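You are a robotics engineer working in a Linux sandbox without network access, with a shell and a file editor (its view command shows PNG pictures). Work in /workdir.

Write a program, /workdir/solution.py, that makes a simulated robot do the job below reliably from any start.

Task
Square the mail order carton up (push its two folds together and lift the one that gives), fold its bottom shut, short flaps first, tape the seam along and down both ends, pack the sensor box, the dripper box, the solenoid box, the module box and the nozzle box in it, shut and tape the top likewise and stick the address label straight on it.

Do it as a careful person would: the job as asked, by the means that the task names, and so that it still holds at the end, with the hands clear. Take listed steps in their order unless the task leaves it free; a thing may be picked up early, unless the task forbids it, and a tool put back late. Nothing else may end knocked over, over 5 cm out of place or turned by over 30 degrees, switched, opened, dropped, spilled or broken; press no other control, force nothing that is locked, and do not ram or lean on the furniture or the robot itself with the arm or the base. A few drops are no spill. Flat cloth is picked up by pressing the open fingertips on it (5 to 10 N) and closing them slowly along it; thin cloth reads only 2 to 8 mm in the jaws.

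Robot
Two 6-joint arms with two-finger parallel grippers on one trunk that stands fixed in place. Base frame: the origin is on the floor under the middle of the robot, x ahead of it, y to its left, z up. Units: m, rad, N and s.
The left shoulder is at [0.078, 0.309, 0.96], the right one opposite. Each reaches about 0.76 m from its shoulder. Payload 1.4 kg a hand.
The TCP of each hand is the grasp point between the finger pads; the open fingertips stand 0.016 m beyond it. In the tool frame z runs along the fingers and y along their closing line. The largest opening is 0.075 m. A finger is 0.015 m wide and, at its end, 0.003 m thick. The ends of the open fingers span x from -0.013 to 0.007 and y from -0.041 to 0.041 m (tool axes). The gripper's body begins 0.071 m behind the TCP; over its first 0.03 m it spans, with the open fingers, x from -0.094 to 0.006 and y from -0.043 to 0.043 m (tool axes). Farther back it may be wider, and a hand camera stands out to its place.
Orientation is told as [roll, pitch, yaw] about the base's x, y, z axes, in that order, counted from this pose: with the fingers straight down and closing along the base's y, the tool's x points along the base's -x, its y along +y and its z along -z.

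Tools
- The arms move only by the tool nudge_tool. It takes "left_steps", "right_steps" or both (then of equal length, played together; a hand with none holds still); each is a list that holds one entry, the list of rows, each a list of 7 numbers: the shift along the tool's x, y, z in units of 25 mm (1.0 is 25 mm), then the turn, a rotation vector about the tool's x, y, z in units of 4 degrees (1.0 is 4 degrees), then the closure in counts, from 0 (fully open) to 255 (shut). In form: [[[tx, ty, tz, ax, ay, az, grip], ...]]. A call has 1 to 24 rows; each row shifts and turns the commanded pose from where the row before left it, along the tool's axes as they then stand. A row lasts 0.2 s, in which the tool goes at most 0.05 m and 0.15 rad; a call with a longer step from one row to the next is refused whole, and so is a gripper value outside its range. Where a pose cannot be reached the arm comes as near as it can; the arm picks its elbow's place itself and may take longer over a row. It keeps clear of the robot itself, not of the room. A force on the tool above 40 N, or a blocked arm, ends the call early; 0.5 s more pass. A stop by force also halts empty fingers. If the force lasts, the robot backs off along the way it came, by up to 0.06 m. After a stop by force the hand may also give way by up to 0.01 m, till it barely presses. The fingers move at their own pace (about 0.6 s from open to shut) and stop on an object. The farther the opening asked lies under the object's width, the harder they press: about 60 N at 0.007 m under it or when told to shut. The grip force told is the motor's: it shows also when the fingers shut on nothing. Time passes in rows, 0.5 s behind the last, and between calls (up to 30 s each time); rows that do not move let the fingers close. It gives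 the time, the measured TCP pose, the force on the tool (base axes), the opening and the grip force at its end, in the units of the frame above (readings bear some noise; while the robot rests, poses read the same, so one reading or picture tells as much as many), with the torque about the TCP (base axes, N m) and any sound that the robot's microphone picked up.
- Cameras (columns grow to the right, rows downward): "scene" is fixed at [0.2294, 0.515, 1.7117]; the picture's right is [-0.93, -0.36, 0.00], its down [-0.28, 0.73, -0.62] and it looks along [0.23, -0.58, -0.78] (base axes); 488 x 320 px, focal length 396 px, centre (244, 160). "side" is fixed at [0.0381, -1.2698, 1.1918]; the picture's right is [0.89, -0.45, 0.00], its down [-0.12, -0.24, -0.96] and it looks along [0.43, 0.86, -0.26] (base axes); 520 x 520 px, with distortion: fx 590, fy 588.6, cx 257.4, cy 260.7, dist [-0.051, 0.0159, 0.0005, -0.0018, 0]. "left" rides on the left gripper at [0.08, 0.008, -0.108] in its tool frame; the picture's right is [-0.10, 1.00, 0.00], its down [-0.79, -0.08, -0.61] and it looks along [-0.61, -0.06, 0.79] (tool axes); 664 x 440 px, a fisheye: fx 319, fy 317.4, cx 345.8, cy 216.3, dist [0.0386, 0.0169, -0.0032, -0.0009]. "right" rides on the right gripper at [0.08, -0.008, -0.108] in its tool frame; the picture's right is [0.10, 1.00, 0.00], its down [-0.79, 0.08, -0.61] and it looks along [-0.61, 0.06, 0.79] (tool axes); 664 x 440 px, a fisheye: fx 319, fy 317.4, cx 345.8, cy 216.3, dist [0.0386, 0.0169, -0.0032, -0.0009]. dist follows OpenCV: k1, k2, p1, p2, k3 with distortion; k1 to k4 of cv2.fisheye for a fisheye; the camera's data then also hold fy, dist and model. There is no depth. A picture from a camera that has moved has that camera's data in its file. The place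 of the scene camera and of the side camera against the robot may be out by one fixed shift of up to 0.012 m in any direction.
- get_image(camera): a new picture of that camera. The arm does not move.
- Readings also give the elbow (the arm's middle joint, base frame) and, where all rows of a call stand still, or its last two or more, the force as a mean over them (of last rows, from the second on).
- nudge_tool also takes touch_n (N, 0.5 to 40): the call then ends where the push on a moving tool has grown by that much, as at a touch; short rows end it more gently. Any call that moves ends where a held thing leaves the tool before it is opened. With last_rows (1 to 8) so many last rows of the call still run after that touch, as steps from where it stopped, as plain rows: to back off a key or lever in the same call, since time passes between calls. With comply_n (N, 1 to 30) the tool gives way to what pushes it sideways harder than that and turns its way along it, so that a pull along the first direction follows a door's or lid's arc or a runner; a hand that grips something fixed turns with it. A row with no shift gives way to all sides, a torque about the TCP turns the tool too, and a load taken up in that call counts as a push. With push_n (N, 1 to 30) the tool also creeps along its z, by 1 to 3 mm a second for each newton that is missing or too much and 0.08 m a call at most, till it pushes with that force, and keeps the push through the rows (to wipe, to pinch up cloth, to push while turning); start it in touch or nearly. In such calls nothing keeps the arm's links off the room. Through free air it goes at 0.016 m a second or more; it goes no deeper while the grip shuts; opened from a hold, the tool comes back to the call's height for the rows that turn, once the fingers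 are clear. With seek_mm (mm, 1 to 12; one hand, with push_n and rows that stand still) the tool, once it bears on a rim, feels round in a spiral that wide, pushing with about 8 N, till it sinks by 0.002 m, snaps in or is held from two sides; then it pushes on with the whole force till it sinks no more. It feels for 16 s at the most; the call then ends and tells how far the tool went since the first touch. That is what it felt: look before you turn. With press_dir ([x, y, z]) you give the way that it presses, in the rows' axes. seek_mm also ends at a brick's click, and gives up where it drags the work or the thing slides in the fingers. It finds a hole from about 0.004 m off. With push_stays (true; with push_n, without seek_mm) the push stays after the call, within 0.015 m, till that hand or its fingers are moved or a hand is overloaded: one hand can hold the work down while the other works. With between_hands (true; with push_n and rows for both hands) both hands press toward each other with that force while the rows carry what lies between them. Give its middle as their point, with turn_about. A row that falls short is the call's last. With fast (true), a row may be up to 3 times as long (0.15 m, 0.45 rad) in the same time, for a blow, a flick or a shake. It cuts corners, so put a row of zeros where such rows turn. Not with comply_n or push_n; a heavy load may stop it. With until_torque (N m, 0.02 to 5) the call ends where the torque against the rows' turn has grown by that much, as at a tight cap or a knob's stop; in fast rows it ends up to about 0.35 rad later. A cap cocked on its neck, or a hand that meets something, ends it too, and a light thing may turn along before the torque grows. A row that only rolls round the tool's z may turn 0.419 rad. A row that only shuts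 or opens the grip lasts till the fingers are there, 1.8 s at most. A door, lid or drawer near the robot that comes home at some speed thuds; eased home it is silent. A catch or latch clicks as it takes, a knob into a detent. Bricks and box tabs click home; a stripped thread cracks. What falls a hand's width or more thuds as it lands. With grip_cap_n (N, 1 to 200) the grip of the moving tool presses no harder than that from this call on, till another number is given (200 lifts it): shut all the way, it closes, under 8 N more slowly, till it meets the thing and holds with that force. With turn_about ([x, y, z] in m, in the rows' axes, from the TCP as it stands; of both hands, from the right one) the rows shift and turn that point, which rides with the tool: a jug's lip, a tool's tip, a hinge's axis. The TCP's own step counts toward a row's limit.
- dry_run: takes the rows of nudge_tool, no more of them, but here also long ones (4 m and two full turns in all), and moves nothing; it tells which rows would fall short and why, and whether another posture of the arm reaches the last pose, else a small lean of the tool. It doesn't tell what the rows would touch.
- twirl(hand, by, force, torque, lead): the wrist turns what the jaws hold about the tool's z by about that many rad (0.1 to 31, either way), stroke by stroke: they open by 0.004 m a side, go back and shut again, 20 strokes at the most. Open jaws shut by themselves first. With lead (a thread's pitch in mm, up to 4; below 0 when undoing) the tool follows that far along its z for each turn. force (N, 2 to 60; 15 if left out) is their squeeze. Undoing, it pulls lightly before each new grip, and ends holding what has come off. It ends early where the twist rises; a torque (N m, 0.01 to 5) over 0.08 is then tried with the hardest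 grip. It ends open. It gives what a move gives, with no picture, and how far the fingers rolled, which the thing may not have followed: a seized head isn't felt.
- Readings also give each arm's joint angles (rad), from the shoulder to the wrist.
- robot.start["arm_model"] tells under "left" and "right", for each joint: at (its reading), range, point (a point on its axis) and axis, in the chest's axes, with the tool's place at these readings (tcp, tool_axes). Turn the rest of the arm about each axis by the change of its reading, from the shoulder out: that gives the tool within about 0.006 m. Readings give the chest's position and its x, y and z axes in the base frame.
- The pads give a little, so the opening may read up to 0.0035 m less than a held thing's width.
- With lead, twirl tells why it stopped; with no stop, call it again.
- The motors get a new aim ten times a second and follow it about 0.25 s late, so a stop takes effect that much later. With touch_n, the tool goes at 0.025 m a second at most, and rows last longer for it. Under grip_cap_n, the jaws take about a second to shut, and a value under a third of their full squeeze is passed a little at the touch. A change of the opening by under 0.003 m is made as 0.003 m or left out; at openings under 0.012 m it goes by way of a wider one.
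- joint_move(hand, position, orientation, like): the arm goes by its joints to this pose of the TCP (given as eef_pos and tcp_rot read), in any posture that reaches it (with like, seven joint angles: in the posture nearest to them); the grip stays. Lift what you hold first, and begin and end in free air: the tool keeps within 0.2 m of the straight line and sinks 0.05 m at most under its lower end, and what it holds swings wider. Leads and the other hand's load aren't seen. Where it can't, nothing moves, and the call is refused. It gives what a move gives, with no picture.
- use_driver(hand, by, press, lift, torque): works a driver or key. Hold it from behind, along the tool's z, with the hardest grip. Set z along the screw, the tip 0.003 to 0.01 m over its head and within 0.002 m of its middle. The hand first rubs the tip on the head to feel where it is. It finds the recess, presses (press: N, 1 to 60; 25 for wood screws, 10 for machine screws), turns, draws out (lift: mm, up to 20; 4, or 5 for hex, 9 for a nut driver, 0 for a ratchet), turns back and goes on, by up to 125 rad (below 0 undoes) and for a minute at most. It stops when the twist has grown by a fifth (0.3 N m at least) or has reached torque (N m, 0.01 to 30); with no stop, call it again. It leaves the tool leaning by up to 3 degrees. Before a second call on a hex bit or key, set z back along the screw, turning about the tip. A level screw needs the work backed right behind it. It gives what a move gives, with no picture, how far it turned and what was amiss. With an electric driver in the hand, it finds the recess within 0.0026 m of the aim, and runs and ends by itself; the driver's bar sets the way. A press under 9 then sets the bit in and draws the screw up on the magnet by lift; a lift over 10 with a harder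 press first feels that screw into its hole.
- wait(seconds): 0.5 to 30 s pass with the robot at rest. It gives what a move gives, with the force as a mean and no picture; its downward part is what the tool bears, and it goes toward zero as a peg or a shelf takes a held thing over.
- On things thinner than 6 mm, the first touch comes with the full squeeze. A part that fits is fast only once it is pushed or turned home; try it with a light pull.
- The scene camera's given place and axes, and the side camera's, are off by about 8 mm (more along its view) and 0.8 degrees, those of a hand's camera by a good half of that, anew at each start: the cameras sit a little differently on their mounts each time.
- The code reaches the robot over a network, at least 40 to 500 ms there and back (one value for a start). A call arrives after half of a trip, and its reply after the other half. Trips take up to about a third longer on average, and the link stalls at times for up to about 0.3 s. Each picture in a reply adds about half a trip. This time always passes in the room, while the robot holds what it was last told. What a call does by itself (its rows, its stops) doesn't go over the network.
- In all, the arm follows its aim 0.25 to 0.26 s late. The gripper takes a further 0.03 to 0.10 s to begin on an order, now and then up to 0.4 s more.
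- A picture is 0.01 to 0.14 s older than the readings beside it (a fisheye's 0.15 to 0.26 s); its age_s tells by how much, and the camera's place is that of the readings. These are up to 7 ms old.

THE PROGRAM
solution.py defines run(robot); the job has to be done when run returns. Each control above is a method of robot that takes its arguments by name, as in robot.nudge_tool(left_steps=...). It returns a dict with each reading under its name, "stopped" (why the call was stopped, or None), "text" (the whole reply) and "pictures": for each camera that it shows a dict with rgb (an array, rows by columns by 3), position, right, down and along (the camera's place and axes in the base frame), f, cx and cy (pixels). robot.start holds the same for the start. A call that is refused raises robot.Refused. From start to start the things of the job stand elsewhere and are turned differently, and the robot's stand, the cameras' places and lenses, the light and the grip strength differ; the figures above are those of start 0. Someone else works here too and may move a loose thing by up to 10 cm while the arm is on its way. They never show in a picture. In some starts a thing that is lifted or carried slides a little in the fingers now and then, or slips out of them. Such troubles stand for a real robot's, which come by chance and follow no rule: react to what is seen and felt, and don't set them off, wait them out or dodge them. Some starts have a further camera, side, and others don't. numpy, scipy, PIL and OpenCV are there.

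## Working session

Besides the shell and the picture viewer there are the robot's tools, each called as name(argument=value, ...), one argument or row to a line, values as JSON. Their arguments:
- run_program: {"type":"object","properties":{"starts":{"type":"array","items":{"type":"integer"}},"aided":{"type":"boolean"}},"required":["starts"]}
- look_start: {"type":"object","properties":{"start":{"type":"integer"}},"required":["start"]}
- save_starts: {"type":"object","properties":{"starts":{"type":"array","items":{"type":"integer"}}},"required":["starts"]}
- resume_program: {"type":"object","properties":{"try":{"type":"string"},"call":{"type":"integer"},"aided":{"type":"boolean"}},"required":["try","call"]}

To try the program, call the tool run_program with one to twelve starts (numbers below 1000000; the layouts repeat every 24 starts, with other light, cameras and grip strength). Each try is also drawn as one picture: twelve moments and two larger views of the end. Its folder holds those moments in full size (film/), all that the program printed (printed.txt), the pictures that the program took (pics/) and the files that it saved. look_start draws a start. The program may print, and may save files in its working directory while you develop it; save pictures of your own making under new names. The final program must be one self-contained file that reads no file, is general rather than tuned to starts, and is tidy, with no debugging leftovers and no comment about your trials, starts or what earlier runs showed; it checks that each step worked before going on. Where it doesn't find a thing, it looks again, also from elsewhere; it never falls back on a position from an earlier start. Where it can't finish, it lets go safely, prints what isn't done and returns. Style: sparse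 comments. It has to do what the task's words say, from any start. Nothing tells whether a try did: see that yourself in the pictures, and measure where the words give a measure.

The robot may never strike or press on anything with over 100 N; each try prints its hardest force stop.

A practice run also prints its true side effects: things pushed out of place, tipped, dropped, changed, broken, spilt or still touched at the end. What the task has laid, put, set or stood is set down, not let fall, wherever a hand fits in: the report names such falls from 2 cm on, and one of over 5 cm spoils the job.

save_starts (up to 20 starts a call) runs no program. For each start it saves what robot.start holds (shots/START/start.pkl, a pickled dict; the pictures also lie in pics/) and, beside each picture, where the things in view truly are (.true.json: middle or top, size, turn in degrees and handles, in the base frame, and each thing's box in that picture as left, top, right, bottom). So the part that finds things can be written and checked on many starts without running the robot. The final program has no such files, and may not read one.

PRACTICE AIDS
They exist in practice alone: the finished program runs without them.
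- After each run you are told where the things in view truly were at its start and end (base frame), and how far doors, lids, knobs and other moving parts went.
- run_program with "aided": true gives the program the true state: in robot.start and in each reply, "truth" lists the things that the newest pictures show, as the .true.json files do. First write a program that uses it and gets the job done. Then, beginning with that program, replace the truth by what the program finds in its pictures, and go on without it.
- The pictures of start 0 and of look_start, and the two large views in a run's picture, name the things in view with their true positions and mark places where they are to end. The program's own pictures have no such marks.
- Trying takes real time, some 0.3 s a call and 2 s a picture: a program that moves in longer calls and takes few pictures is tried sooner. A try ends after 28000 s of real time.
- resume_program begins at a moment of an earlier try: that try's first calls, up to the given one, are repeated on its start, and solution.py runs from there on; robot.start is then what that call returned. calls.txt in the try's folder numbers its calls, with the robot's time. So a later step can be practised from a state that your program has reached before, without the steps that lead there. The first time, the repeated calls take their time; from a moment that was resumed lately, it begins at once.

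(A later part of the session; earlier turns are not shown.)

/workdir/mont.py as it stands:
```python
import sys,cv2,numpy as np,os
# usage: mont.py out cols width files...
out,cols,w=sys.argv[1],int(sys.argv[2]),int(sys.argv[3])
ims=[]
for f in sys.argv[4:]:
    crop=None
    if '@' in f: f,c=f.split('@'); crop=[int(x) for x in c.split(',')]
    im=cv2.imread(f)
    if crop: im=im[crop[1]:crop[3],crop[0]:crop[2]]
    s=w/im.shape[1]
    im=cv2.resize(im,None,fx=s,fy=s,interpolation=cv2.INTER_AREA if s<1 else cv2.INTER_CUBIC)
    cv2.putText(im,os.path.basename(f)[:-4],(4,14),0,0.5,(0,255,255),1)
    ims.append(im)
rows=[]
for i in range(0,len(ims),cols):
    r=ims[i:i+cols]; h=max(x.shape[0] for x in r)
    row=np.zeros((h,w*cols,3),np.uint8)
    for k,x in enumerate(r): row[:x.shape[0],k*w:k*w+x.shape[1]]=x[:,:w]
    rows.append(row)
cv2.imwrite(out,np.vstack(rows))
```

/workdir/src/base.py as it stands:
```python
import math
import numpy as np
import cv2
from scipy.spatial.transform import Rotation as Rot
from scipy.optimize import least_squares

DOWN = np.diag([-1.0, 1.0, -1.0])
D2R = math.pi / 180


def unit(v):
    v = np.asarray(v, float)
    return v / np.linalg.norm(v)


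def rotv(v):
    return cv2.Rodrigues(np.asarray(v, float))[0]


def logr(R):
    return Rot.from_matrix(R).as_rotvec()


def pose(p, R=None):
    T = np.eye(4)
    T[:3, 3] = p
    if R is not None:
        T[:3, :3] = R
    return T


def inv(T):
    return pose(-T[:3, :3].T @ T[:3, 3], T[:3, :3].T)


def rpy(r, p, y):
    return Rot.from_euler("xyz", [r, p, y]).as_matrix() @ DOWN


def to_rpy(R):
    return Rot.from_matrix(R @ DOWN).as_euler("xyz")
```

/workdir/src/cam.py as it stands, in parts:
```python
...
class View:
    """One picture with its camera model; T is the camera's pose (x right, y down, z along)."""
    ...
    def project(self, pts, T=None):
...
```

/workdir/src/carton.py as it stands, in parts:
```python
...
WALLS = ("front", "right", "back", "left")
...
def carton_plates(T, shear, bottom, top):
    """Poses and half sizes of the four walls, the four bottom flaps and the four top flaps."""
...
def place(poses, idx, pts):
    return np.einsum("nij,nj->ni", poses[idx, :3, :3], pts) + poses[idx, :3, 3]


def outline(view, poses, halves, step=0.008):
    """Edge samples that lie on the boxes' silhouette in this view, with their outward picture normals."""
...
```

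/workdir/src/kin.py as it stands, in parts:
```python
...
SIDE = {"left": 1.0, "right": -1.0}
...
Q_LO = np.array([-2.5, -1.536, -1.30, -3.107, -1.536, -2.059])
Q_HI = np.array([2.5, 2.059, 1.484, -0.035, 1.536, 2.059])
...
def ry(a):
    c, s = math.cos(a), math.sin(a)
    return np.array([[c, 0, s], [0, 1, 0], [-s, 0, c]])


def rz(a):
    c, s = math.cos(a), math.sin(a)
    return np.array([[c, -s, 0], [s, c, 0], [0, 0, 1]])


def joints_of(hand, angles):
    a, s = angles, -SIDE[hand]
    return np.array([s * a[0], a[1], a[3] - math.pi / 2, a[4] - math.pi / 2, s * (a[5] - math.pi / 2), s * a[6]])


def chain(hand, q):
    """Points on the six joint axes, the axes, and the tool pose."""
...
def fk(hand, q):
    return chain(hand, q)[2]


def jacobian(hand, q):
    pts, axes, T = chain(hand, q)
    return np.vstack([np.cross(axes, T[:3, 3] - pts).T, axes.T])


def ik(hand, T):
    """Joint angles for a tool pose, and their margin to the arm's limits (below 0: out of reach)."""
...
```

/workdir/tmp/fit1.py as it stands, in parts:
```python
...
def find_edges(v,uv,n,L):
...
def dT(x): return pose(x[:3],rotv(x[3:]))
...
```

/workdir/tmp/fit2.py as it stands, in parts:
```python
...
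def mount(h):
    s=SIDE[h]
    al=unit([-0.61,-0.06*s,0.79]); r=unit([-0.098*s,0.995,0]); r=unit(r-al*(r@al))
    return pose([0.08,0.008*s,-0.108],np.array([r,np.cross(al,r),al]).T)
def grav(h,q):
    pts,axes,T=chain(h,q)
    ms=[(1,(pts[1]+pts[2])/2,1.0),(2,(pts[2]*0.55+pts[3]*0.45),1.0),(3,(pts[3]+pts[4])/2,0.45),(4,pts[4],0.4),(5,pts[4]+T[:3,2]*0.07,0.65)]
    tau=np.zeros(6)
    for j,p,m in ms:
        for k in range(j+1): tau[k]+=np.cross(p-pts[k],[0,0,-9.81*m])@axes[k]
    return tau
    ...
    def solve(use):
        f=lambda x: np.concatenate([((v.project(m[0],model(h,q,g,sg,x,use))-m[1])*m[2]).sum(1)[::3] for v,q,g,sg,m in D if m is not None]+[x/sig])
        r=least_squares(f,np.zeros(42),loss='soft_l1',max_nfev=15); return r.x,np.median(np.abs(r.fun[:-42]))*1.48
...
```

```bash
cd /workdir; cat > tmp/fing.py <<'EOF'
__name__='x'
exec(open('tmp/fit1.py').read())
for h in SIDE:
    acc=[]
    for s in range(24):
        d=pickle.load(open(f'shots/{s}/start.pkl','rb'))
        v=View(d['pictures'][h]); q=joints_of(h,d['arm_model'][h]['at'])
        M=inv(fk(h,q))@v.T
        if s<3: print(M[:3].round(4).tolist())
        acc.append(v.rgb[...,::-1].astype(float))
    v.T=M
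    im=np.median(acc,0); im=np.clip(im*1.6,0,255).astype(np.uint8)
    im=cv2.resize(im[140:440,130:600],None,fx=2,fy=2,interpolation=cv2.INTER_CUBIC)
    for p in [(x,y,0.016) for x in(-0.013,0.007) for y in (-0.041,-0.0375,0.0375,0.041)]+[(0,0.0375,0),(0,-0.0375,0),(0,0,0)]+[(x,y,-0.071) for x in (0.006,-0.094) for y in (-0.043,0.043)]:
        u=(v.project(np.array(p))-[130,140])*2+0.5
        cv2.circle(im,(int(u[0]),int(u[1])),2,(0,255,0),-1)
    cv2.imwrite(f'tmp/f{h}.png',im)
    cv2.imwrite(f'tmp/g{h}.png',np.hstack([np.vstack([a[160:215,x0:x0+50] for a in acc[k*4:k*4+4]]) for k in range(6) for x0 in ([240,415] if h=='left' else [235,405])]).astype(np.uint8))
EOF
python3 tmp/fing.py; python3 mont.py tmp/m.png 2 820 tmp/fleft.png tmp/fright.png tmp/gleft.png tmp/gright.png
```

```text
[[-0.0974, -0.7875, -0.6085, 0.0799], [0.9952, -0.0763, -0.0605, 0.0074], [0.0012, -0.6115, 0.7912, -0.1077]]
[[-0.0976, -0.787, -0.6092, 0.0799], [0.9952, -0.077, -0.0599, 0.0074], [0.0003, -0.6121, 0.7907, -0.1077]]
[[-0.0982, -0.7873, -0.6087, 0.0799], [0.9952, -0.0776, -0.0601, 0.0075], [0.0001, -0.6117, 0.7911, -0.1078]]
[[0.0976, -0.7873, -0.6088, 0.0795], [0.9952, 0.0777, 0.0591, -0.009], [0.0007, -0.6116, 0.7912, -0.1085]]
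[[0.0972, -0.7869, -0.6094, 0.0795], [0.9953, 0.0771, 0.0592, -0.0092], [0.0004, -0.6122, 0.7907, -0.1086]]
[[0.097, -0.7872, -0.609, 0.0797], [0.9953, 0.0768, 0.0592, -0.0091], [0.0002, -0.6119, 0.791, -0.1085]]
```

View /workdir/tmp/m.png

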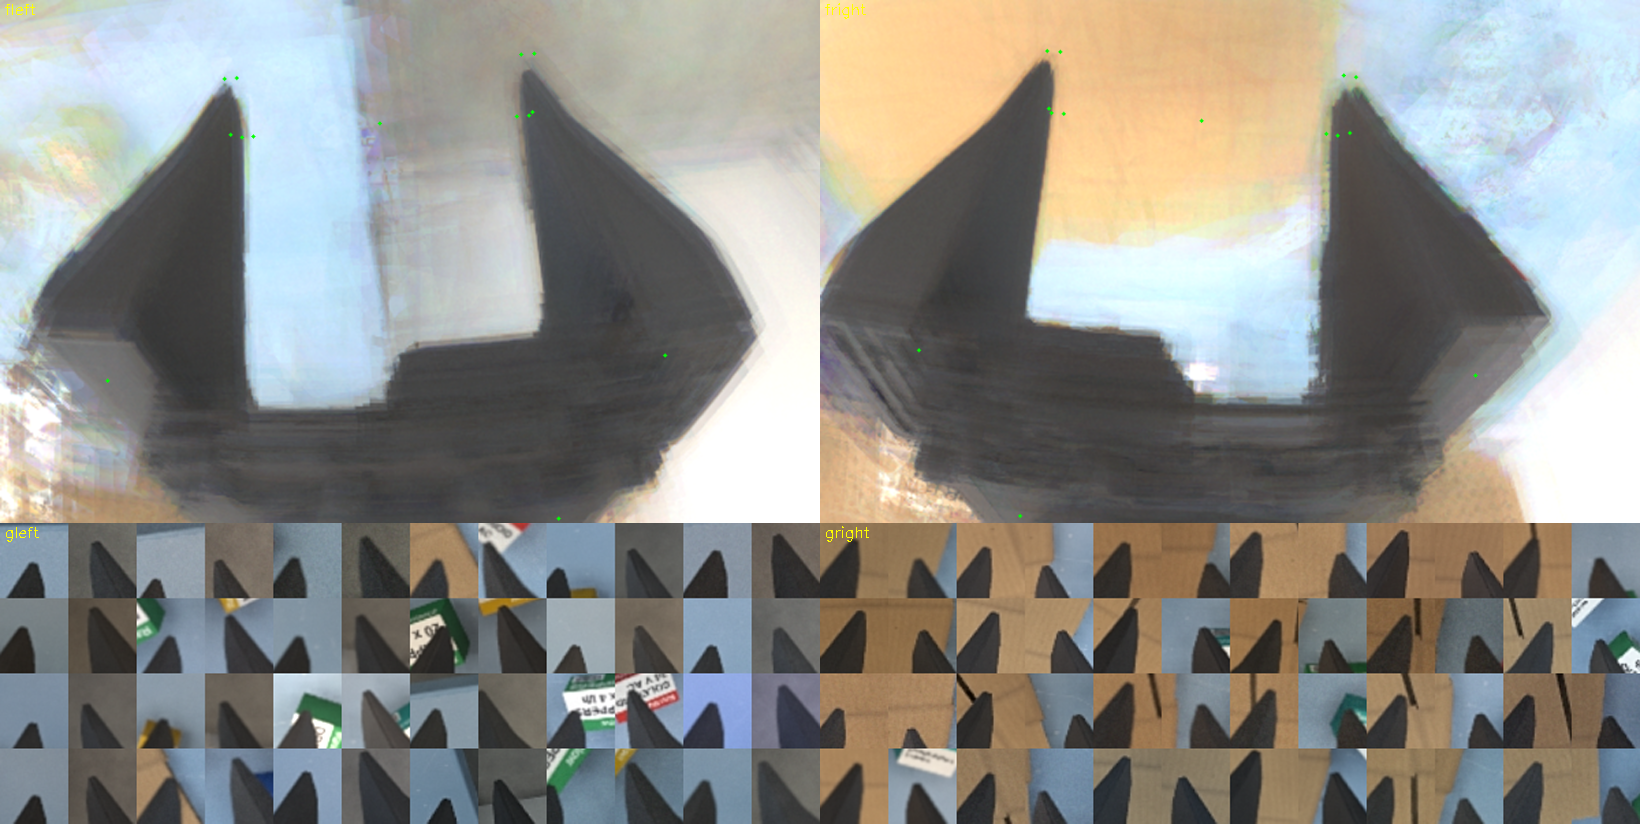

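```bash
cd /workdir; cat > tmp/fit3.py <<'EOF'
src=open('tmp/fit2.py').read().split('sig=np')[0]
exec(src)
def model(h,q,g,sg,x,cam=True):
    dq=x[:6]+x[12:18]*g+x[18:24]*sg
    T=fk(h,q+dq)
    b=pose([0.06,0.3*SIDE[h],0.92]); T=b@dT(x[24:30])@inv(b)@T@pose(x[30:33])
    return T@mount(h)@dT(x[6:12]) if cam else T
x0=np.zeros(33); x0[18:24]=[-0.005,-0.001,-0.0006,-0.0013,-0.0015,-0.0015]; x0[15:17]=0.01
sig=np.r_[[0.05]*6,[0.003]*3,[0.005]*3,[0.003]*6,[0.002]*6,[0.02]*3,[0.02]*3,[1e-5]*3]
for s,cy in ((0,-0.195),(3,-0.245)):
  st,L=pickle.load(open(f'runs/004_start{s}/log.pkl','rb'))
  poses,halves=carton_plates(pose([0.53,cy,TABLE+CARD/2]),2.2*D2R,[0]*4,[0]*4)
  out=pickle.load(open(f'tmp/fit{s}.pkl','rb'))
  for h in SIDE:
    D=[];prev=None
    for i,e in enumerate(L):
        q=joints_of(h,e['w'][h+'_joint angles']); sg=np.clip((e['q'][h]-q)/np.array([0.004]+[0.015]*5),-1,1)
        D.append([View(e['pic'][h]),q,grav(h,q),sg,None])
    for i,hh,q,r in out:
        if hh==h and r[3]<0.4 and np.abs(r[0][:3]).max()<0.03: D[i][4]=r[4]
    x=x0
    for L_ in (8,4,3,0):
        f=lambda x: np.concatenate([((v.project(m[0][::3],model(h,q,g,sg,x))-m[1][::3])*m[2][::3]).sum(1) for v,q,g,sg,m in D if m is not None]+[(x-x0)/sig])
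        r=least_squares(f,x,loss='soft_l1',max_nfev=15); x=r.x; e=np.median(np.abs(r.fun[:-33]))*1.48
        if L_:
          for d in D:
            v=d[0]; v.T=model(h,d[1],d[2],d[3],x)
            idx,pts,uv,n=outline(v,poses,halves,0.005); dd,good=find_edges(v,uv,n,L_)
            d[4]=(place(poses,idx,pts)[good],(uv+n*dd[:,None])[good],n[good]) if good.sum()>20 else None
    print(s,h,'rms',round(e,2),*[(x[6*k:6*k+6]*1e3).round(1) for k in range(5)])
    E=np.array([model(h,q,g,sg,x,False)[:3,3]-fk(h,q)[:3,3] for v,q,g,sg,m in D]); print('  tcp err mean',E.mean(0)*1e3,'std',E.std(0)*1e3)
    q=joints_of(h,st['arm_model'][h]['at']); print('  at start', (model(h,q,grav(h,q),q*0,x,False)-fk(h,q))[:3,3]*1e3)
    for p in ([0.45,-0.1,0.77],[0.35,0.3*SIDE[h],0.8]):
        q=ik(h,pose(p,rpy(0,-0.2,0)))[0]; print('  at',p, (model(h,q,grav(h,q),q*0,x,False)-fk(h,q))[:3,3]*1e3)
    pickle.dump(x,open(f'tmp/cal{s}{h}.pkl','wb'))
EOF
time python3 tmp/fit3.py
```

```text
0 left rms 0.51 [ -0.4  -1.9  28.   38.  -12.7 -73.4] [-1.  -0.5 -0.7 -5.1  1.4  1. ] [-0.   0.4 -0.8  9.   9.9 -0. ] [-2.5 -1.7 -1.1 -1.4 -1.6 -1.9] [ 13.9   4.1  -1.1  -4.8 -12.5  -0.1]
  tcp err mean [-1.689  8.431 -3.21 ] std [2.063 3.441 3.055]
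  at start [-1.037 -4.041 -1.689]
  at [0.45, -0.1, 0.77] [ 6.133 12.57  -2.464]
  at [0.35, 0.3, 0.8] [-4.746  2.307 -2.314]
0 right rms 0.6 [ -5.4   4.2 -17.2  44.3 -24.5 -18.4] [ 1.8  0.9 -2.6 -3.5 -2.8 -3.3] [ 0.   0.1  0.4  7.5 13.7  0. ] [-3.1 -0.7 -0.7 -1.7 -2.3 -0.6] [  4.6  -0.7  -7.6  -2.9 -14.1  -0.9]
  tcp err mean [-2.483  1.39  -1.313] std [1.733 2.182 1.842]
  at start [-3.437 -0.691 -0.005]
  at [0.45, -0.1, 0.77] [ 0.088 -3.572 -1.486]
  at [0.35, -0.3, 0.8] [ 0.608  0.429 -1.953]
3 left rms 0.44 [  -1.3   24.1  -33.5   72.7   46.5 -113.5] [-0.6 -3.  -2.4  7.   2.1  1.1] [-0.   0.6  1.5  8.  11.2  0. ] [-2.9 -1.1 -0.  -0.7 -1.3 -1.9] [ 10.5  18.8  -5.2  -1.9 -16.2  -0.2]
  tcp err mean [-4.204 11.927  3.19 ] std [3.935 2.29  4.39 ]
  at start [3.356 2.331 0.476]
  at [0.45, -0.1, 0.77] [-6.164 20.605 -7.466]
  at [0.35, 0.3, 0.8] [ 1.29   5.486 -2.143]
3 right rms 0.5 [  5.1   4.8   9.1 -51.5  26.7  29.5] [ 2.   2.5 -5.3  0.6 -1.  -1.2] [-0.   0.9  0.1  7.  14.8  0. ] [-3.2 -0.6 -0.3 -1.2 -1.8 -1.3] [-12.1   1.1  -0.8  -0.8 -24.5   0.8]
  tcp err mean [-5.723 -1.648  2.262] std [1.585 2.611 2.785]
  at start [-3.502  4.972 -1.952]
  at [0.45, -0.1, 0.77] [-2.336  3.313  1.016]
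  at [0.35, -0.3, 0.8] [-2.71  -0.396  2.241]
real	0m29.406s
user	0m41.597s
sys	0m0.224s
```

```bash
cd /workdir; cat > tmp/a.py <<'EOF'
import pickle
exec(open('src/base.py').read()); exec(open('src/kin.py').read())
np.set_printoptions(precision=3,suppress=True,linewidth=200)
for s in (0,3):
  st,L=pickle.load(open(f'runs/004_start{s}/log.pkl','rb'))
  for h in SIDE:
    D=[]
    for i,e in enumerate(L):
        q=joints_of(h,e['w'][h+'_joint angles'])
        D.append((q-e['q'][h],jacobian(h,q),np.r_[e['w'][h+'_contact_force'],e['w'][h+'_moment']]))
    def f(x,mode):
        out=[]
        for e,J,F in D:
            tau=x[:6]*e
            if mode==0: W=np.linalg.solve(J@J.T+np.diag([x[6]**2]*3+[x[7]**2]*3),J@tau)
            else: W=np.r_[np.linalg.lstsq(J[:3].T,tau,rcond=None)[0],0,0,0]
            out.append((W-F)*[1,1,1,10*(mode==0),10*(mode==0),10*(mode==0)])
        return np.concatenate(out)
    for mode in (0,1):
        r=least_squares(f,[80,80,80,10,10,10,0.05,0.05],args=(mode,),loss='soft_l1'); print(s,h,mode,r.x,r.fun.reshape(-1,6).std(0))
EOF
python3 tmp/a.py
```

```text
0 left 0 [ 18.944  29.588 127.947  18.518  23.941  24.83   -0.217   2.343] [2.431 1.39  1.257 0.35  0.488 0.476]
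0 left 1 [ 20.654  16.834  98.52    8.787  10.702 -23.203   0.05    0.05 ] [2.384 1.539 1.263 0.    0.    0.   ]
0 right 0 [ 39.766  30.459 127.531  22.271  21.129  29.014   0.256   2.171] [2.089 1.024 1.407 0.278 0.519 0.404]
0 right 1 [31.09  16.837 91.697  6.044  4.971 46.829  0.05   0.05 ] [1.989 1.063 1.469 0.    0.    0.   ]
3 left 0 [ 57.61   33.124 152.133  14.88   39.949  40.078  -0.258  -3.519] [2.333 1.155 1.4   0.32  0.56  0.42 ]
3 left 1 [ 42.412  12.338  97.442   0.672  34.383 -23.392   0.05    0.05 ] [2.327 1.367 1.344 0.    0.    0.   ]
3 right 0 [ 51.242  29.409 110.676  38.675  22.922  34.658   0.282  -2.396] [1.573 1.317 0.949 0.431 0.516 0.405]
3 right 1 [36.065 21.296 75.181 10.919 -2.327 -3.534  0.05   0.05 ] [1.431 1.24  1.071 0.    0.    0.   ]
```

```bash
cd /workdir; cat > src/arm.py <<'EOF'


# ---------------------------------------------------------------- arms
LAG = np.array([0.008, 0.020, 0.020, 0.021, 0.021, 0.017])
STIFF = np.array([80.0, 80.0, 80.0, 10.0, 10.0, 10.0])
TIP = 0.016
# calibration: joint zeros, camera mount, sag per N m, gear play, arm mount
CAL_MEAN = np.r_[np.zeros(12), 0, 0.0004, 0.0004, 0.008, 0.012, 0, -0.003, -0.001, -0.0006, -0.0013, -0.0017, -0.0015,
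                 0, 0, -0.003, -0.002, -0.015, 0]
CAL_SIGMA = np.r_[0.008, 0.02, 0.025, 0.05, 0.035, 0.06, [0.003] * 3, [0.005] * 3, 1e-4, 0.0008, 0.001, 0.002, 0.003,
                  1e-4, [0.0007] * 6, [0.012] * 2, 0.005, 0.004, 0.008, 0.002]


def small(x):
    return pose(x[:3], rotv(x[3:6]))


def camera_mount(hand):
    s = SIDE[hand]
    along = unit([-0.609, -0.0595 * s, 0.791])
    right = unit([-0.0975 * s, 0.9952, 0.0005])
    right = unit(right - along * (right @ along))
    return pose([0.0797, 0.0083 * s, -0.108], np.array([right, np.cross(along, right), along]).T)


def weight_torques(hand, q, load=None):
    """Joint torques from the arm's own weight and from a held load (mass, place in the tool's frame)."""
    pts, axes, T = chain(hand, q)
    parts = [(1, (pts[1] + pts[2]) / 2, 1.0), (2, pts[2] * 0.55 + pts[3] * 0.45, 1.0), (3, (pts[3] + pts[4]) / 2, 0.45),
             (4, pts[4], 0.4), (5, pts[4] + T[:3, 2] * 0.07, 0.65)]
    if load:
        parts.append((5, T[:3, 3] + T[:3, :3] @ load[1], load[0]))
    tau = np.zeros(6)
    for j, p, m in parts:
        r = p - pts[:j + 1]
        tau[:j + 1] += 9.81 * m * (r[:, 0] * axes[:j + 1, 1] - r[:, 1] * axes[:j + 1, 0])
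    return tau


def true_pose(hand, cal, q, tau, play):
    base = pose([0.06, 0.3 * SIDE[hand], 0.92])
    return base @ small(cal[24:30]) @ inv(base) @ fk(hand, q + cal[:6] + cal[12:18] * tau + cal[18:24] * play)


def frame(z, x=None, y=None):
    """Tool axes with the fingers along z and the x (or y) axis as near as can be to the given one."""
    z = unit(z)
    y = unit(np.cross(z, x)) if y is None else unit(np.asarray(y, float) - z * (z @ y))
    return np.array([np.cross(y, z), y, z]).T


def tip_pose(tip, R):
    return pose(np.asarray(tip, float) - TIP * R[:, 2], R)


def between(A, B, t):
    return pose(A[:3, 3] + (B[:3, 3] - A[:3, 3]) * t, A[:3, :3] @ rotv(logr(A[:3, :3].T @ B[:3, :3]) * t))


def apart(A, B):
    return np.linalg.norm(A[:3, 3] - B[:3, 3]), np.linalg.norm(logr(A[:3, :3].T @ B[:3, :3]))


class Arm:
    def __init__(self, hand):
        self.hand = hand
        self.cal = CAL_MEAN.copy()
        self.grip = 0
        self.load = None
        self.q = self.q_cmd = self.goal = None
        self.play = np.zeros(6)
        self.gap = 0.075
        self.force = np.zeros(3)

    def read(self, reply):
        q = joints_of(self.hand, reply[self.hand + "_joint angles"])
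        if self.q is not None:
            self.play = np.clip(self.play + (q - self.q) / 0.004, -1, 1)
        self.q = q
        self.gap = reply[self.hand + "_finger_gap"]
        self.force = np.array(reply[self.hand + "_contact_force"])

    def state(self):
        return self.q, weight_torques(self.hand, self.q, self.load), self.play

    def at(self, q):
        return true_pose(self.hand, self.cal, q, weight_torques(self.hand, q, self.load), 0.0)

    @property
    def T(self):
        return true_pose(self.hand, self.cal, *self.state())

    @property
    def tip(self):
        T = self.T
        return T[:3, 3] + TIP * T[:3, 2]

    def solve(self, T):
        """Joint readings at which the tool truly has this pose, and their margin to the limits."""
        base = pose([0.06, 0.3 * SIDE[self.hand], 0.92])
        q, margin = ik(self.hand, base @ inv(small(self.cal[24:30])) @ inv(base) @ T)
        q = q - self.cal[:6] - self.cal[12:18] * weight_torques(self.hand, q, self.load)
        return q, min(margin, np.minimum(q - Q_LO, Q_HI - q).min())

    def droop(self, q):
        if not self.load:
            return np.zeros(6)
        return (weight_torques(self.hand, q, self.load) - weight_torques(self.hand, q)) / STIFF

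    def commands(self, qs):
        """Motor aims that lead the wanted joint path by the friction's lag and the load's droop."""
        out, here = [], self.q.copy()
        lead = np.clip(self.q_cmd - self.q + self.droop(self.q), -LAG, LAG)
        for q in qs:
            moves = np.abs(q - here) > 0.003
            lead = np.where(moves, np.sign(q - here) * LAG, lead)
            here = np.where(moves, q, here)
            out.append(np.clip(here + lead - self.droop(q), Q_LO + 0.005, Q_HI - 0.005))
        return out


class Robot:
    """Moves both arms along paths of true tool poses."""

    def __init__(self, link):
        self.link = link
        self.left, self.right = Arm("left"), Arm("right")
        self.arms = (self.left, self.right)
        self.read(link.start)

    def read(self, reply):
        for arm in self.arms:
            arm.read(reply)
        return reply

    def sync(self, arm):
        T = fk(arm.hand, arm.q)
        self.read(self.link.joint_move(hand=arm.hand, position=T[:3, 3].tolist(), orientation=to_rpy(T[:3, :3]).tolist()))
        arm.q_cmd = ik(arm.hand, T)[0]

    def play(self, paths, grips=None, hold=0):
        """Plays joint paths of equal length, one entry a row; returns False where the robot stopped short."""
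        aims = {arm: arm.commands(qs) for arm, qs in paths.items()}
        rows = {arm: [] for arm in paths}
        for i in range(len(next(iter(aims.values())))):
            last = {arm: aims[arm][i - 1] if i else arm.q_cmd for arm in paths}
            n = 1
            for arm in paths:
                shift, turn = apart(fk(arm.hand, last[arm]), fk(arm.hand, aims[arm][i]))
                n = max(n, math.ceil(shift / 0.045), math.ceil(turn / 0.135))
            for arm in paths:
                grip = grips[arm][i] if grips and arm in grips else arm.grip
                for k in range(n):
                    a, b = (last[arm] + (aims[arm][i] - last[arm]) * j / n for j in (k, k + 1))
                    D = inv(fk(arm.hand, a)) @ fk(arm.hand, b)
                    rows[arm].append(([*(D[:3, 3] / 0.025).tolist(), *(logr(D[:3, :3]) / (4 * D2R)).tolist(), float(grip)], b))
        for arm in paths:
            last, q = rows[arm][-1]
            rows[arm] += [([0.0] * 6 + last[6:], q)] * hold
            arm.grip = last[6]
        for k in range(0, len(next(iter(rows.values()))), 24):
            reply = self.read(self.link.nudge_tool(**{a.hand + "_steps": [[r for r, _ in rows[a][k:k + 24]]] for a in paths}))
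            for arm in paths:
                arm.q_cmd = rows[arm][k:k + 24][-1][1]
            if reply["stopped"] or "short" in reply["text"]:
                print("stopped:", reply["stopped"], reply["text"].split("time_s")[0])
                for arm in paths:
                    self.sync(arm)
                return False
        return True

    def follow(self, left=None, right=None, speed=0.12, hold=1):
        """Moves through tool poses on straight lines; with both hands the lists are played in step."""
        ways = {arm: [arm.T if arm.goal is None else arm.goal] + (list(w) if isinstance(w, list) else [w])
                for arm, w in ((self.left, left), (self.right, right)) if w is not None}
        paths = {arm: [] for arm in ways}
        for i in range(1, max(len(w) for w in ways.values())):
            legs = {arm: (w[min(i, len(w)) - 1], w[min(i, len(w) - 1)]) for arm, w in ways.items()}
            n = max(1, *(math.ceil(max(d / speed, a / (4 * speed)) / 0.2 - 0.1) for d, a in (apart(*g) for g in legs.values())))
            for arm, (A, B) in legs.items():
                for k in range(n):
                    q, margin = arm.solve(between(A, B, (k + 1) / n))
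                    if margin < 0:
                        print("out of reach", arm.hand, np.round(q, 2), round(margin, 3))
                    paths[arm].append(q)
        for arm, w in ways.items():
            arm.goal = w[-1]
        return self.play(paths, hold=hold)

    def swing(self, left=None, right=None, hold=1):
        """Moves to tool poses by the joints."""
        goals = {arm: T for arm, T in ((self.left, left), (self.right, right)) if T is not None}
        ends = {arm: arm.solve(T)[0] for arm, T in goals.items()}
        n = max(2, *(math.ceil(np.abs(q - arm.q).max() / 0.12) for arm, q in ends.items()))
        for arm, T in goals.items():
            arm.goal = T
        return self.play({arm: [arm.q + (q - arm.q) * (k + 1) / n for k in range(n)] for arm, q in ends.items()}, hold=hold)

    def settle(self, *arms):
        """Takes up what is left between the tools and their goals."""
        return self.play({arm: [arm.solve(arm.goal)[0]] for arm in arms}, hold=2)

    def jaws(self, left=None, right=None, **options):
        """Sets the openings, in metres."""
        steps = {}
        for arm, gap in ((self.left, left), (self.right, right)):
            if gap is not None:
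                arm.grip = float(np.clip(255 * (1 - gap / 0.075), 0, 255))
                steps[arm.hand + "_steps"] = [[[0.0] * 6 + [arm.grip]] * 2]
        self.read(self.link.nudge_tool(**steps, **options))
EOF
cat > src/dev.py <<'EOF'


import pickle, os, time
np.set_printoptions(precision=3, suppress=True, linewidth=200)
class Link:
    def __init__(self, robot, n=0):
        self.robot, self.n, self.start, self.Refused = robot, n, robot.start, robot.Refused
        self.truth = {}; self.log = []
        self.note(robot.start)
    def note(self, r):
        for t in r.get('truth', []) or []:
            self.truth[t['name'].replace('mail order ', '')] = t
    def __getattr__(self, name):
        def call(**kw):
            r = getattr(self.robot, name)(**kw)
            self.n += 1; self.note(r); self.last = r
            for line in r['text'].split('\n'):
                if 'heard' in line or 'sound' in line: print('   [%d] %s' % (self.n, line))
            return r
        return call
def angles(link):
    T = link.truth
    g = lambda n: T.get('carton ' + n, {}).get('now', float('nan'))
    return 'wall %.0f bot %s top %s' % (g('right wall'), [g(w + ' bottom flap') for w in WALLS], [g(w + ' top flap') for w in WALLS])
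def snap(b, tag, cams=('side',)):
    for c in cams:
        r = b.link.get_image(camera=c)
        cv2.imwrite('%s_%s.png' % (tag, c), r['pictures'][c]['rgb'][..., ::-1])
    c = b.link.truth.get('carton', {})
    print('[%d]' % b.link.n, tag, c.get('centre'), c.get('yaw'), c.get('tilt'), angles(b.link))
    for a in b.arms:
        if a.goal is not None:
            print('     ', a.hand[0], 'err mm', ((a.T - a.goal)[:3, 3] * 1e3).round(1), 'deg', (logr(a.T[:3, :3] @ a.goal[:3, :3].T) / D2R).round(1), 'F', a.force, 'gap', a.gap)
def save(b, name, **extra):
    pickle.dump((b.link.n, [a.__dict__ for a in b.arms], extra, b.link.truth), open('ck_%s.pkl' % name, 'wb'))
    print('checkpoint', name, 'call', b.link.n)
def load(robot, run, name):
    n, arms, extra, truth = pickle.load(open('/workdir/runs/%s/ck_%s.pkl' % (run, name), 'rb'))
    link = Link(robot, n); link.truth = {**truth, **link.truth}
    b = Robot.__new__(Robot); b.link = link; b.left, b.right = Arm('left'), Arm('right'); b.arms = (b.left, b.right)
    for a, d in zip(b.arms, arms): a.__dict__.update(d)
    return b, extra
def fresh(robot, s=0):
    b = Robot(Link(robot))
    for a in b.arms:
        a.cal = pickle.load(open('/workdir/tmp/cal%d%s.pkl' % (s, a.hand), 'rb'))[:30]
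        b.sync(a)
    return b
EOF
cat > mk.sh <<'EOF'
#!/bin/bash
# experiment build: mk.sh expfile
cd /workdir; cat src/base.py src/kin.py src/cam.py src/carton.py src/arm.py src/dev.py $1 > solution.py; python3 -c "import solution"
EOF
chmod +x mk.sh
cat > exp3.py <<'EOF'
def run(robot):
    b=fresh(robot); L,R=b.arms
    c=np.array([0.53,-0.195,0.7435])
    RL=frame([0.35,-0.5,-0.8],y=[0,1,0])
    RR=frame([0.15,0.1,-1],x=[0,1,0])
    lt=c+[0,0.127,-0.002]
    b.jaws(left=0.0,right=0.06)
    b.swing(left=tip_pose(lt+[0,0.01,0.09],RL),right=tip_pose(c+[0,-0.315,0.09],RR))
    snap(b,'a0')
    b.follow(left=tip_pose(lt,RL),right=tip_pose(c+[0,-0.31,-0.002],RR),speed=0.08)
    snap(b,'a1',('side','left','right'))
    save(b,'down')
    def rp(a,push=0.006):
        a*=D2R
        # fold position + a little down the wall
        p=c+[0,-0.12-0.17*math.cos(a),0.17*math.sin(a)]
        return tip_pose(p+[0,-0.007+push-0.004*math.sin(a),-0.008-0.008*math.sin(a)],RR)
    b.follow(right=rp(2),speed=0.03)
    snap(b,'a2')
    for a in (8,15,30,45,60,75,90):
        b.follow(right=rp(a),speed=0.05)
        snap(b,'b%d'%a)
    save(b,'sq')
    b.follow(right=pose([0,-0.1,0.02])@R.goal,speed=0.05)
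    snap(b,'c0',('side','scene'))
    b.link.wait(seconds=5)
    snap(b,'c1')
EOF
./mk.sh exp3.py
```

```text
(no output)
```

run_program(
  starts=[0],
  aided=true,
)

```text
start 0: the program ran to its end; ended at 33 s after 30 calls; force stops 0; side effects: order carton right is still touched; order carton left is still touched; picture: runs/005_start0/film.png
truly, at the start (base frame, m): mail order carton middle [0.53, -0.195, 0.742], turned -90.0 degrees; sensor box middle [0.725, -0.097, 0.76], turned -152.0 degrees; mail order carton inside top [0.485, -0.195, 0.828], turned -90.0 degrees; dripper box middle [0.408, 0.034, 0.757], turned 169.0 degrees; solenoid box middle [0.668, 0.163, 0.76], turned 23.0 degrees; module box middle [0.424, 0.176, 0.756], turned -95.0 degrees; nozzle box middle [0.62, -0.018, 0.755], turned 13.0 degrees; address label middle [0.705, 0.045, 0.815], turned -90.0 degrees; mail order carton front bottom flap middle [0.436, -0.195, 0.742], turned to 0.0 degrees (shut 90.0, open 0.0); mail order carton left bottom flap middle [0.44, -0.16, 0.749], turned to 0.0 degrees (shut 90.0, open 0.0); mail order carton back bottom flap middle [0.436, -0.365, 0.752], turned to 0.0 degrees (shut 90.0, open 0.0); mail order carton left wall middle [0.53, -0.16, 0.749], turned to 2.0 degrees (shut 90.0, open 0.0); mail order carton right bottom flap middle [0.44, -0.4, 0.745], turned to -0.0 degrees (shut 90.0, open 0.0); mail order carton back wall middle [0.53, -0.365, 0.752], turned to 178.0 degrees (shut 90.0, open 0.0); mail order carton right wall middle [0.53, -0.4, 0.745], turned to 2.0 degrees (shut 90.0, open 0.0); mail order carton left top flap middle [0.62, -0.16, 0.749], turned to 0.0 degrees (shut 90.0, open 0.0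)
truly, at the end (base frame, m): mail order carton middle [0.543, -0.166, 0.792], turned -92.0 degrees; sensor box middle [0.731, -0.096, 0.76], turned -153.0 degrees; mail order carton inside top [0.499, -0.129, 0.871], turned -92.0 degrees; dripper box middle [0.408, 0.034, 0.757], turned 169.0 degrees; solenoid box middle [0.668, 0.163, 0.76], turned 23.0 degrees; module box middle [0.424, 0.176, 0.756], turned -95.0 degrees; nozzle box middle [0.62, -0.018, 0.755], turned 13.0 degrees; address label middle [0.705, 0.045, 0.815], turned -90.0 degrees; mail order carton left wall middle [0.544, -0.131, 0.783], turned to 2.1 degrees (shut 90.0, open 0.0); mail order carton right wall middle [0.537, -0.351, 0.881], turned to 2.1 degrees (shut 90.0, open 0.0); mail order carton left bottom flap middle [0.454, -0.129, 0.783], turned to 0.0 degrees (shut 90.0, open 0.0); mail order carton right bottom flap middle [0.448, -0.348, 0.881], turned to -0.0 degrees (shut 90.0, open 0.0); mail order carton left top flap middle [0.634, -0.134, 0.783], turned to 0.0 degrees (shut 90.0, open 0.0); mail order carton back wall middle [0.538, -0.316, 0.872], turned to 177.9 degrees (shut 90.0, open 0.0); mail order carton right top flap middle [0.627, -0.354, 0.881], turned to -0.0 degrees (shut 90.0, open 0.0); mail order carton front bottom flap middle [0.449, -0.163, 0.792], turned to 0.0 degrees (shut 90.0, open 0.0)
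truly, parts that move: mail order carton front bottom flap turns from 90 (shut) to 0 (open) degrees: 0 at the start, 0 to 0 on the way, 0 at the end; mail order carton left bottom flap turns from 90 (shut) to 0 (open) degrees: 0 at the start, 0 to 0 on the way, 0 at the end; mail order carton back bottom flap turns from 90 (shut) to 0 (open) degrees: 0 at the start, 0 to 0 on the way, 0 at the end; mail order carton left wall turns from 90 (shut) to 0 (open) degrees: 2 at the start, 2 to 2.1 on the way, 2.1 at the end; mail order carton right bottom flap turns from 90 (shut) to 0 (open) degrees: -0 at the start, -0 to -0 on the way, -0 at the end; mail order carton back wall turns from 90 (shut) to 0 (open) degrees: 178 at the start, 177.9 to 178 on the way, 177.9 at the end; mail order carton right wall turns from 90 (shut) to 0 (open) degrees: 2 at the start, 2 to 2.1 on the way, 2.1 at the end; mail order carton left top flap turns from 90 (shut) to 0 (open) degrees: 0 at the start, 0 to 0 on the way, 0 at the end
.2] F [-5.7  5.8  2.5] gap 0.0
      r err mm [ -2.2 -16.9   5.7] deg [-2.3 -0.3 -0.8] F [ 4.6 -7.   3.1] gap 0.06
[13] b8 [0.53, -0.189, 0.742] -90.0 0 wall 2 bot [0.0, -0.0, 0.0, 0.0] top [nan, -0.0, nan, 0.0]
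      l err mm [1.9 2.4 4.6] deg [-0.1 -0.3  0.4] F [-5.9  5.6  1.8] gap 0.0
      r err mm [-3.6 -1.2 -7.8] deg [-0.2  1.   0. ] F [-0.1  0.5 -3.4] gap 0.06
[15] b15 [0.53, -0.189, 0.746] -90.0 2 wall 2 bot [0.0, -0.0, 0.0, 0.0] top [nan, -0.0, nan, 0.0]
      l err mm [2.5 2.9 4.3] deg [ 0.1 -0.4  0.5] F [-7.   5.4  1.2] gap 0.0
      r err mm [ -3.4  -2.7 -11.7] deg [-0.1  1.1 -0. ] F [-0.8 -1.1 -3.9] gap 0.06
[17] b30 [0.533, -0.185, 0.758] -90.0 8 wall 2 bot [0.0, -0.0, 0.0, 0.0] top [nan, -0.0, nan, 0.0]
      l err mm [4.6 5.1 3.4] deg [ 0.9 -0.9  1.2] F [-6.4  5.7  1.8] gap 0.0
      r err mm [ -0.7 -12.  -10.1] deg [-0.8 -0.3 -0.4] F [ 7.2 -7.6 -1.9] gap 0.06
[19] b45 [0.535, -0.181, 0.767] -90.0 12 wall 2 bot [0.0, -0.0, 0.0, 0.0] top [nan, -0.0, nan, 0.0]
      l err mm [6.1 6.7 3. ] deg [ 1.3 -1.1  1.6] F [-6.3  5.6  3.6] gap 0.0
      r err mm [ -1.6 -26.  -11.8] deg [-4.   0.5 -0.9] F [ 5.1 -8.3  0.4] gap 0.06
[21] b60 [0.535, -0.178, 0.776] -90.0 17 wall 2 bot [0.0, -0.0, 0.0, 0.0] top [nan, -0.0, nan, 0.0]
      l err mm [6.9 6.8 3.4] deg [ 1.3 -1.2  1.7] F [-7.5  8.1  3.7] gap 0.0
      r err mm [ -1.2 -48.8  -6. ] deg [-8.3 -0.3 -2.1] F [  6.  -12.4   1.5] gap 0.0601
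[23] b75 [0.537, -0.173, 0.783] -90.0 20 wall 2 bot [0.0, -0.0, 0.0, 0.0] top [nan, -0.0, nan, 0.0]
      l err mm [7.8 8.5 3.1] deg [ 1.6 -1.2  2.1] F [-7.3  7.5  5.5] gap 0.0
      r err mm [ -0.7 -75.5   1.5] deg [-13.1  -0.9  -3.7] F [  5.  -15.7   5.6] gap 0.06
[25] b90 [0.546, -0.167, 0.788] -89.0 23 wall 2 bot [0.0, -0.0, 0.0, 0.0] top [nan, -0.0, nan, 0.0]
      l err mm [ 8.4 10.5  2.9] deg [ 2.  -1.   2.5] F [-7.5  7.9  6.3] gap 0.0
      r err mm [  11.6 -105.9   15.8] deg [-18.7  -5.   -6.2] F [  4.6 -19.    7.2] gap 0.0598
checkpoint sq call 25
[28] c0 [0.543, -0.166, 0.792] -92.0 25 wall 2 bot [0.0, -0.0, 0.0, 0.0] top [nan, -0.0, nan, 0.0]
      l err mm [ 8.  10.8  2.7] deg [ 2.  -0.9  2.5] F [-5.8  7.2  5.5] gap 0.0
      r err mm [-0.5 -8.9  3.4] deg [-2.2 -0.7 -0.3] F [-9.5  3.8 -3.8] gap 0.06
[30] c1 [0.543, -0.166, 0.792] -92.0 25 wall 2 bot [0.0, -0.0, 0.0, 0.0] top [nan, -0.0, nan, 0.0]
      l err mm [ 8.  10.8  2.7] deg [ 2.  -0.9  2.5] F [-5.8  7.2  5.5] gap 0.0
      r err mm [-0.5 -8.9  3.4] deg [-2.2 -0.7 -0.3] F [-9.5  3.8 -3.8] gap 0.06
```

```bash
cd /workdir; R=runs/005_start0; head -14 $R/printed.txt; python3 mont.py tmp/m.png 3 520 $R/a1_side.png@60,120,420,420 $R/a1_left.png $R/a1_right.png $R/b15_side.png@60,120,420,420 $R/b45_side.png@60,120,420,420 $R/c1_side.png@60,120,420,420
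```

```text
[5] a0 [0.53, -0.195, 0.742] -90.0 0 wall 2 bot [0.0, -0.0, 0.0, 0.0] top [nan, -0.0, nan, 0.0]
      l err mm [-2.4 -2.3  1.5] deg [ 0.1  0.  -0.6] F [-8.2  4.4  1. ] gap 0.0
      r err mm [ 1.7 -6.1  5. ] deg [-1.2 -1.2 -0.2] F [-9.8  5.4  0. ] gap 0.06
[9] a1 [0.53, -0.195, 0.742] -90.0 0 wall 2 bot [0.0, -0.0, 0.0, 0.0] top [nan, -0.0, nan, 0.0]
      l err mm [1.1 2.2 4.6] deg [-0.1 -0.1  0.2] F [-6.7  5.2  2.1] gap 0.0
      r err mm [-3.4 -2.4  6.5] deg [-0.1 -0.2 -0.2] F [-0.2 -1.   1.8] gap 0.06
checkpoint down call 9
[11] a2 [0.53, -0.195, 0.742] -90.0 0 wall 2 bot [0.0, -0.0, 0.0, 0.0] top [nan, -0.0, nan, 0.0]
      l err mm [1.5 1.9 4.8] deg [-0.2 -0.2  0.2] F [-5.7  5.8  2.5] gap 0.0
      r err mm [ -2.2 -16.9   5.7] deg [-2.3 -0.3 -0.8] F [ 4.6 -7.   3.1] gap 0.06
[13] b8 [0.53, -0.189, 0.742] -90.0 0 wall 2 bot [0.0, -0.0, 0.0, 0.0] top [nan, -0.0, nan, 0.0]
      l err mm [1.9 2.4 4.6] deg [-0.1 -0.3  0.4] F [-5.9  5.6  1.8] gap 0.0
      r err mm [-3.6 -1.2 -7.8] deg [-0.2  1.   0. ] F [-0.1  0.5 -3.4] gap 0.06
[15] b15 [0.53, -0.189, 0.746] -90.0 2 wall 2 bot [0.0, -0.0, 0.0, 0.0] top [nan, -0.0, nan, 0.0]
```

View /workdir/tmp/m.png

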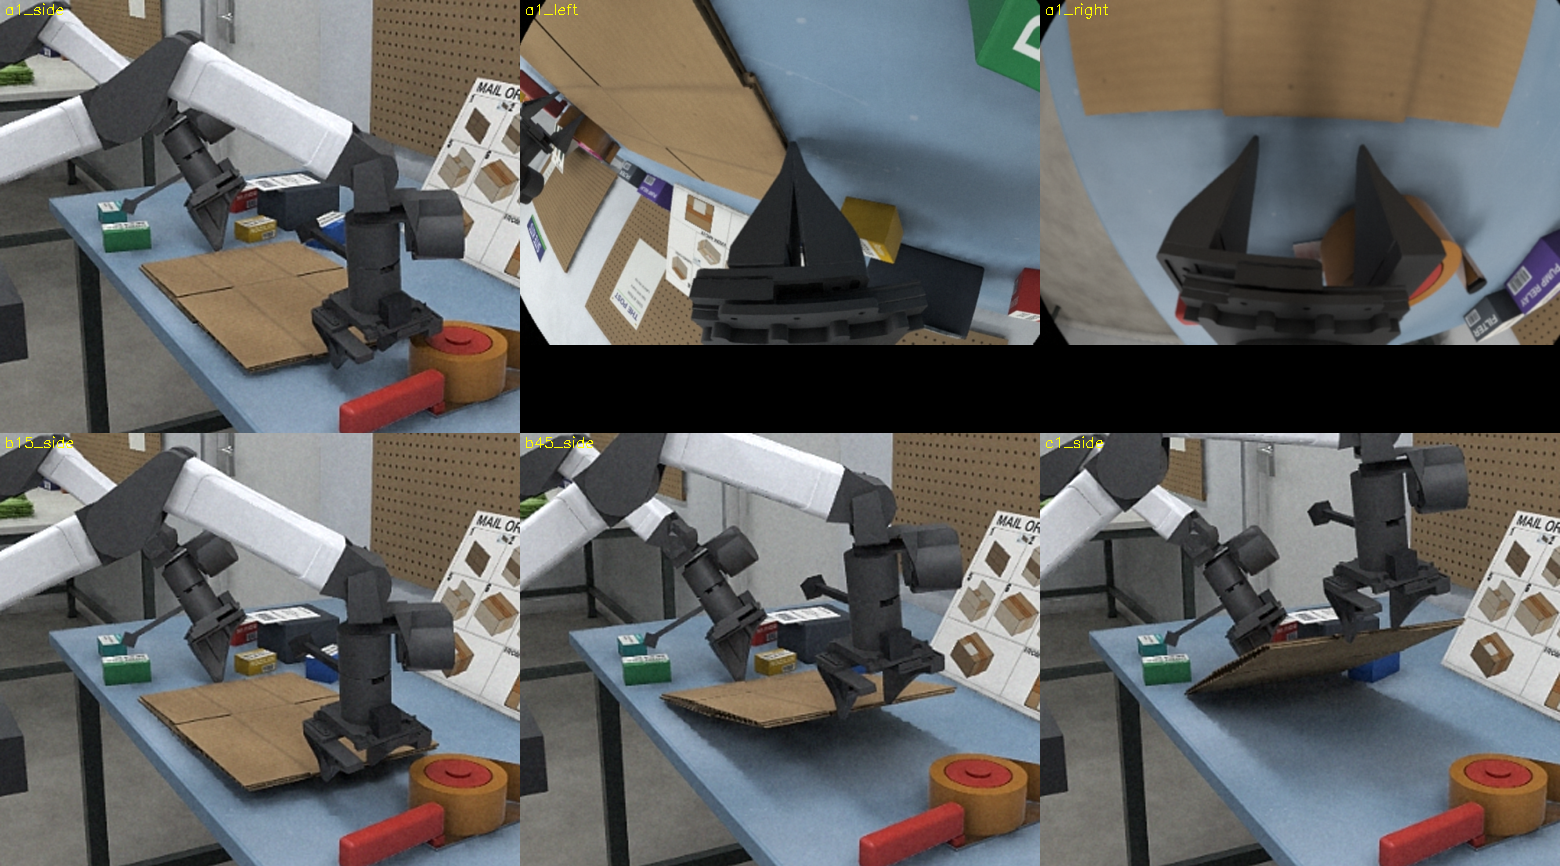

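```bash
cd /workdir; cat > exp4.py <<'EOF'
def run(robot):
    b=fresh(robot); L,R=b.arms
    b.jaws(right=0.0)
    out=[]
    for (ax,ang) in [('y',a) for a in (0,-10,-20,-30,-40,-50,-60,10,20,30,40,50,60)]+[('x',a) for a in (10,20,30,40,50,60,70,-20,-40)]:
        a=ang*D2R
        # lean forward always; choose the roll so that the lean is about the wanted tool axis
        if ax=='y' and ang<=0: Rm=ry(a)@DOWN; p=[0.5,-0.33]
        elif ax=='y': Rm=rz(-0.9)@ry(a)@DOWN if ang<0 else rz(-1.75)@ry(a)@DOWN; p=[0.47,-0.27]
        else: Rm=ry(-abs(a))@rz(np.sign(a)*np.pi/2)@DOWN; p=[0.5,-0.33]
        b.swing(right=tip_pose(p+[0.82],Rm),hold=0)
        b.follow(right=tip_pose(p+[0.742],Rm),speed=0.06,hold=2)
        T=R.T; n=-T[2,:3]
        print(ax,ang,'dir',n,'h %.1f'%((T[2,3]-0.753)*1e3),'F',R.force)
        out.append((n,T[2,3]-0.753))
        b.follow(right=tip_pose(p+[0.83],Rm),hold=0)
EOF
./mk.sh exp4.py
```

```text
(no output)
```

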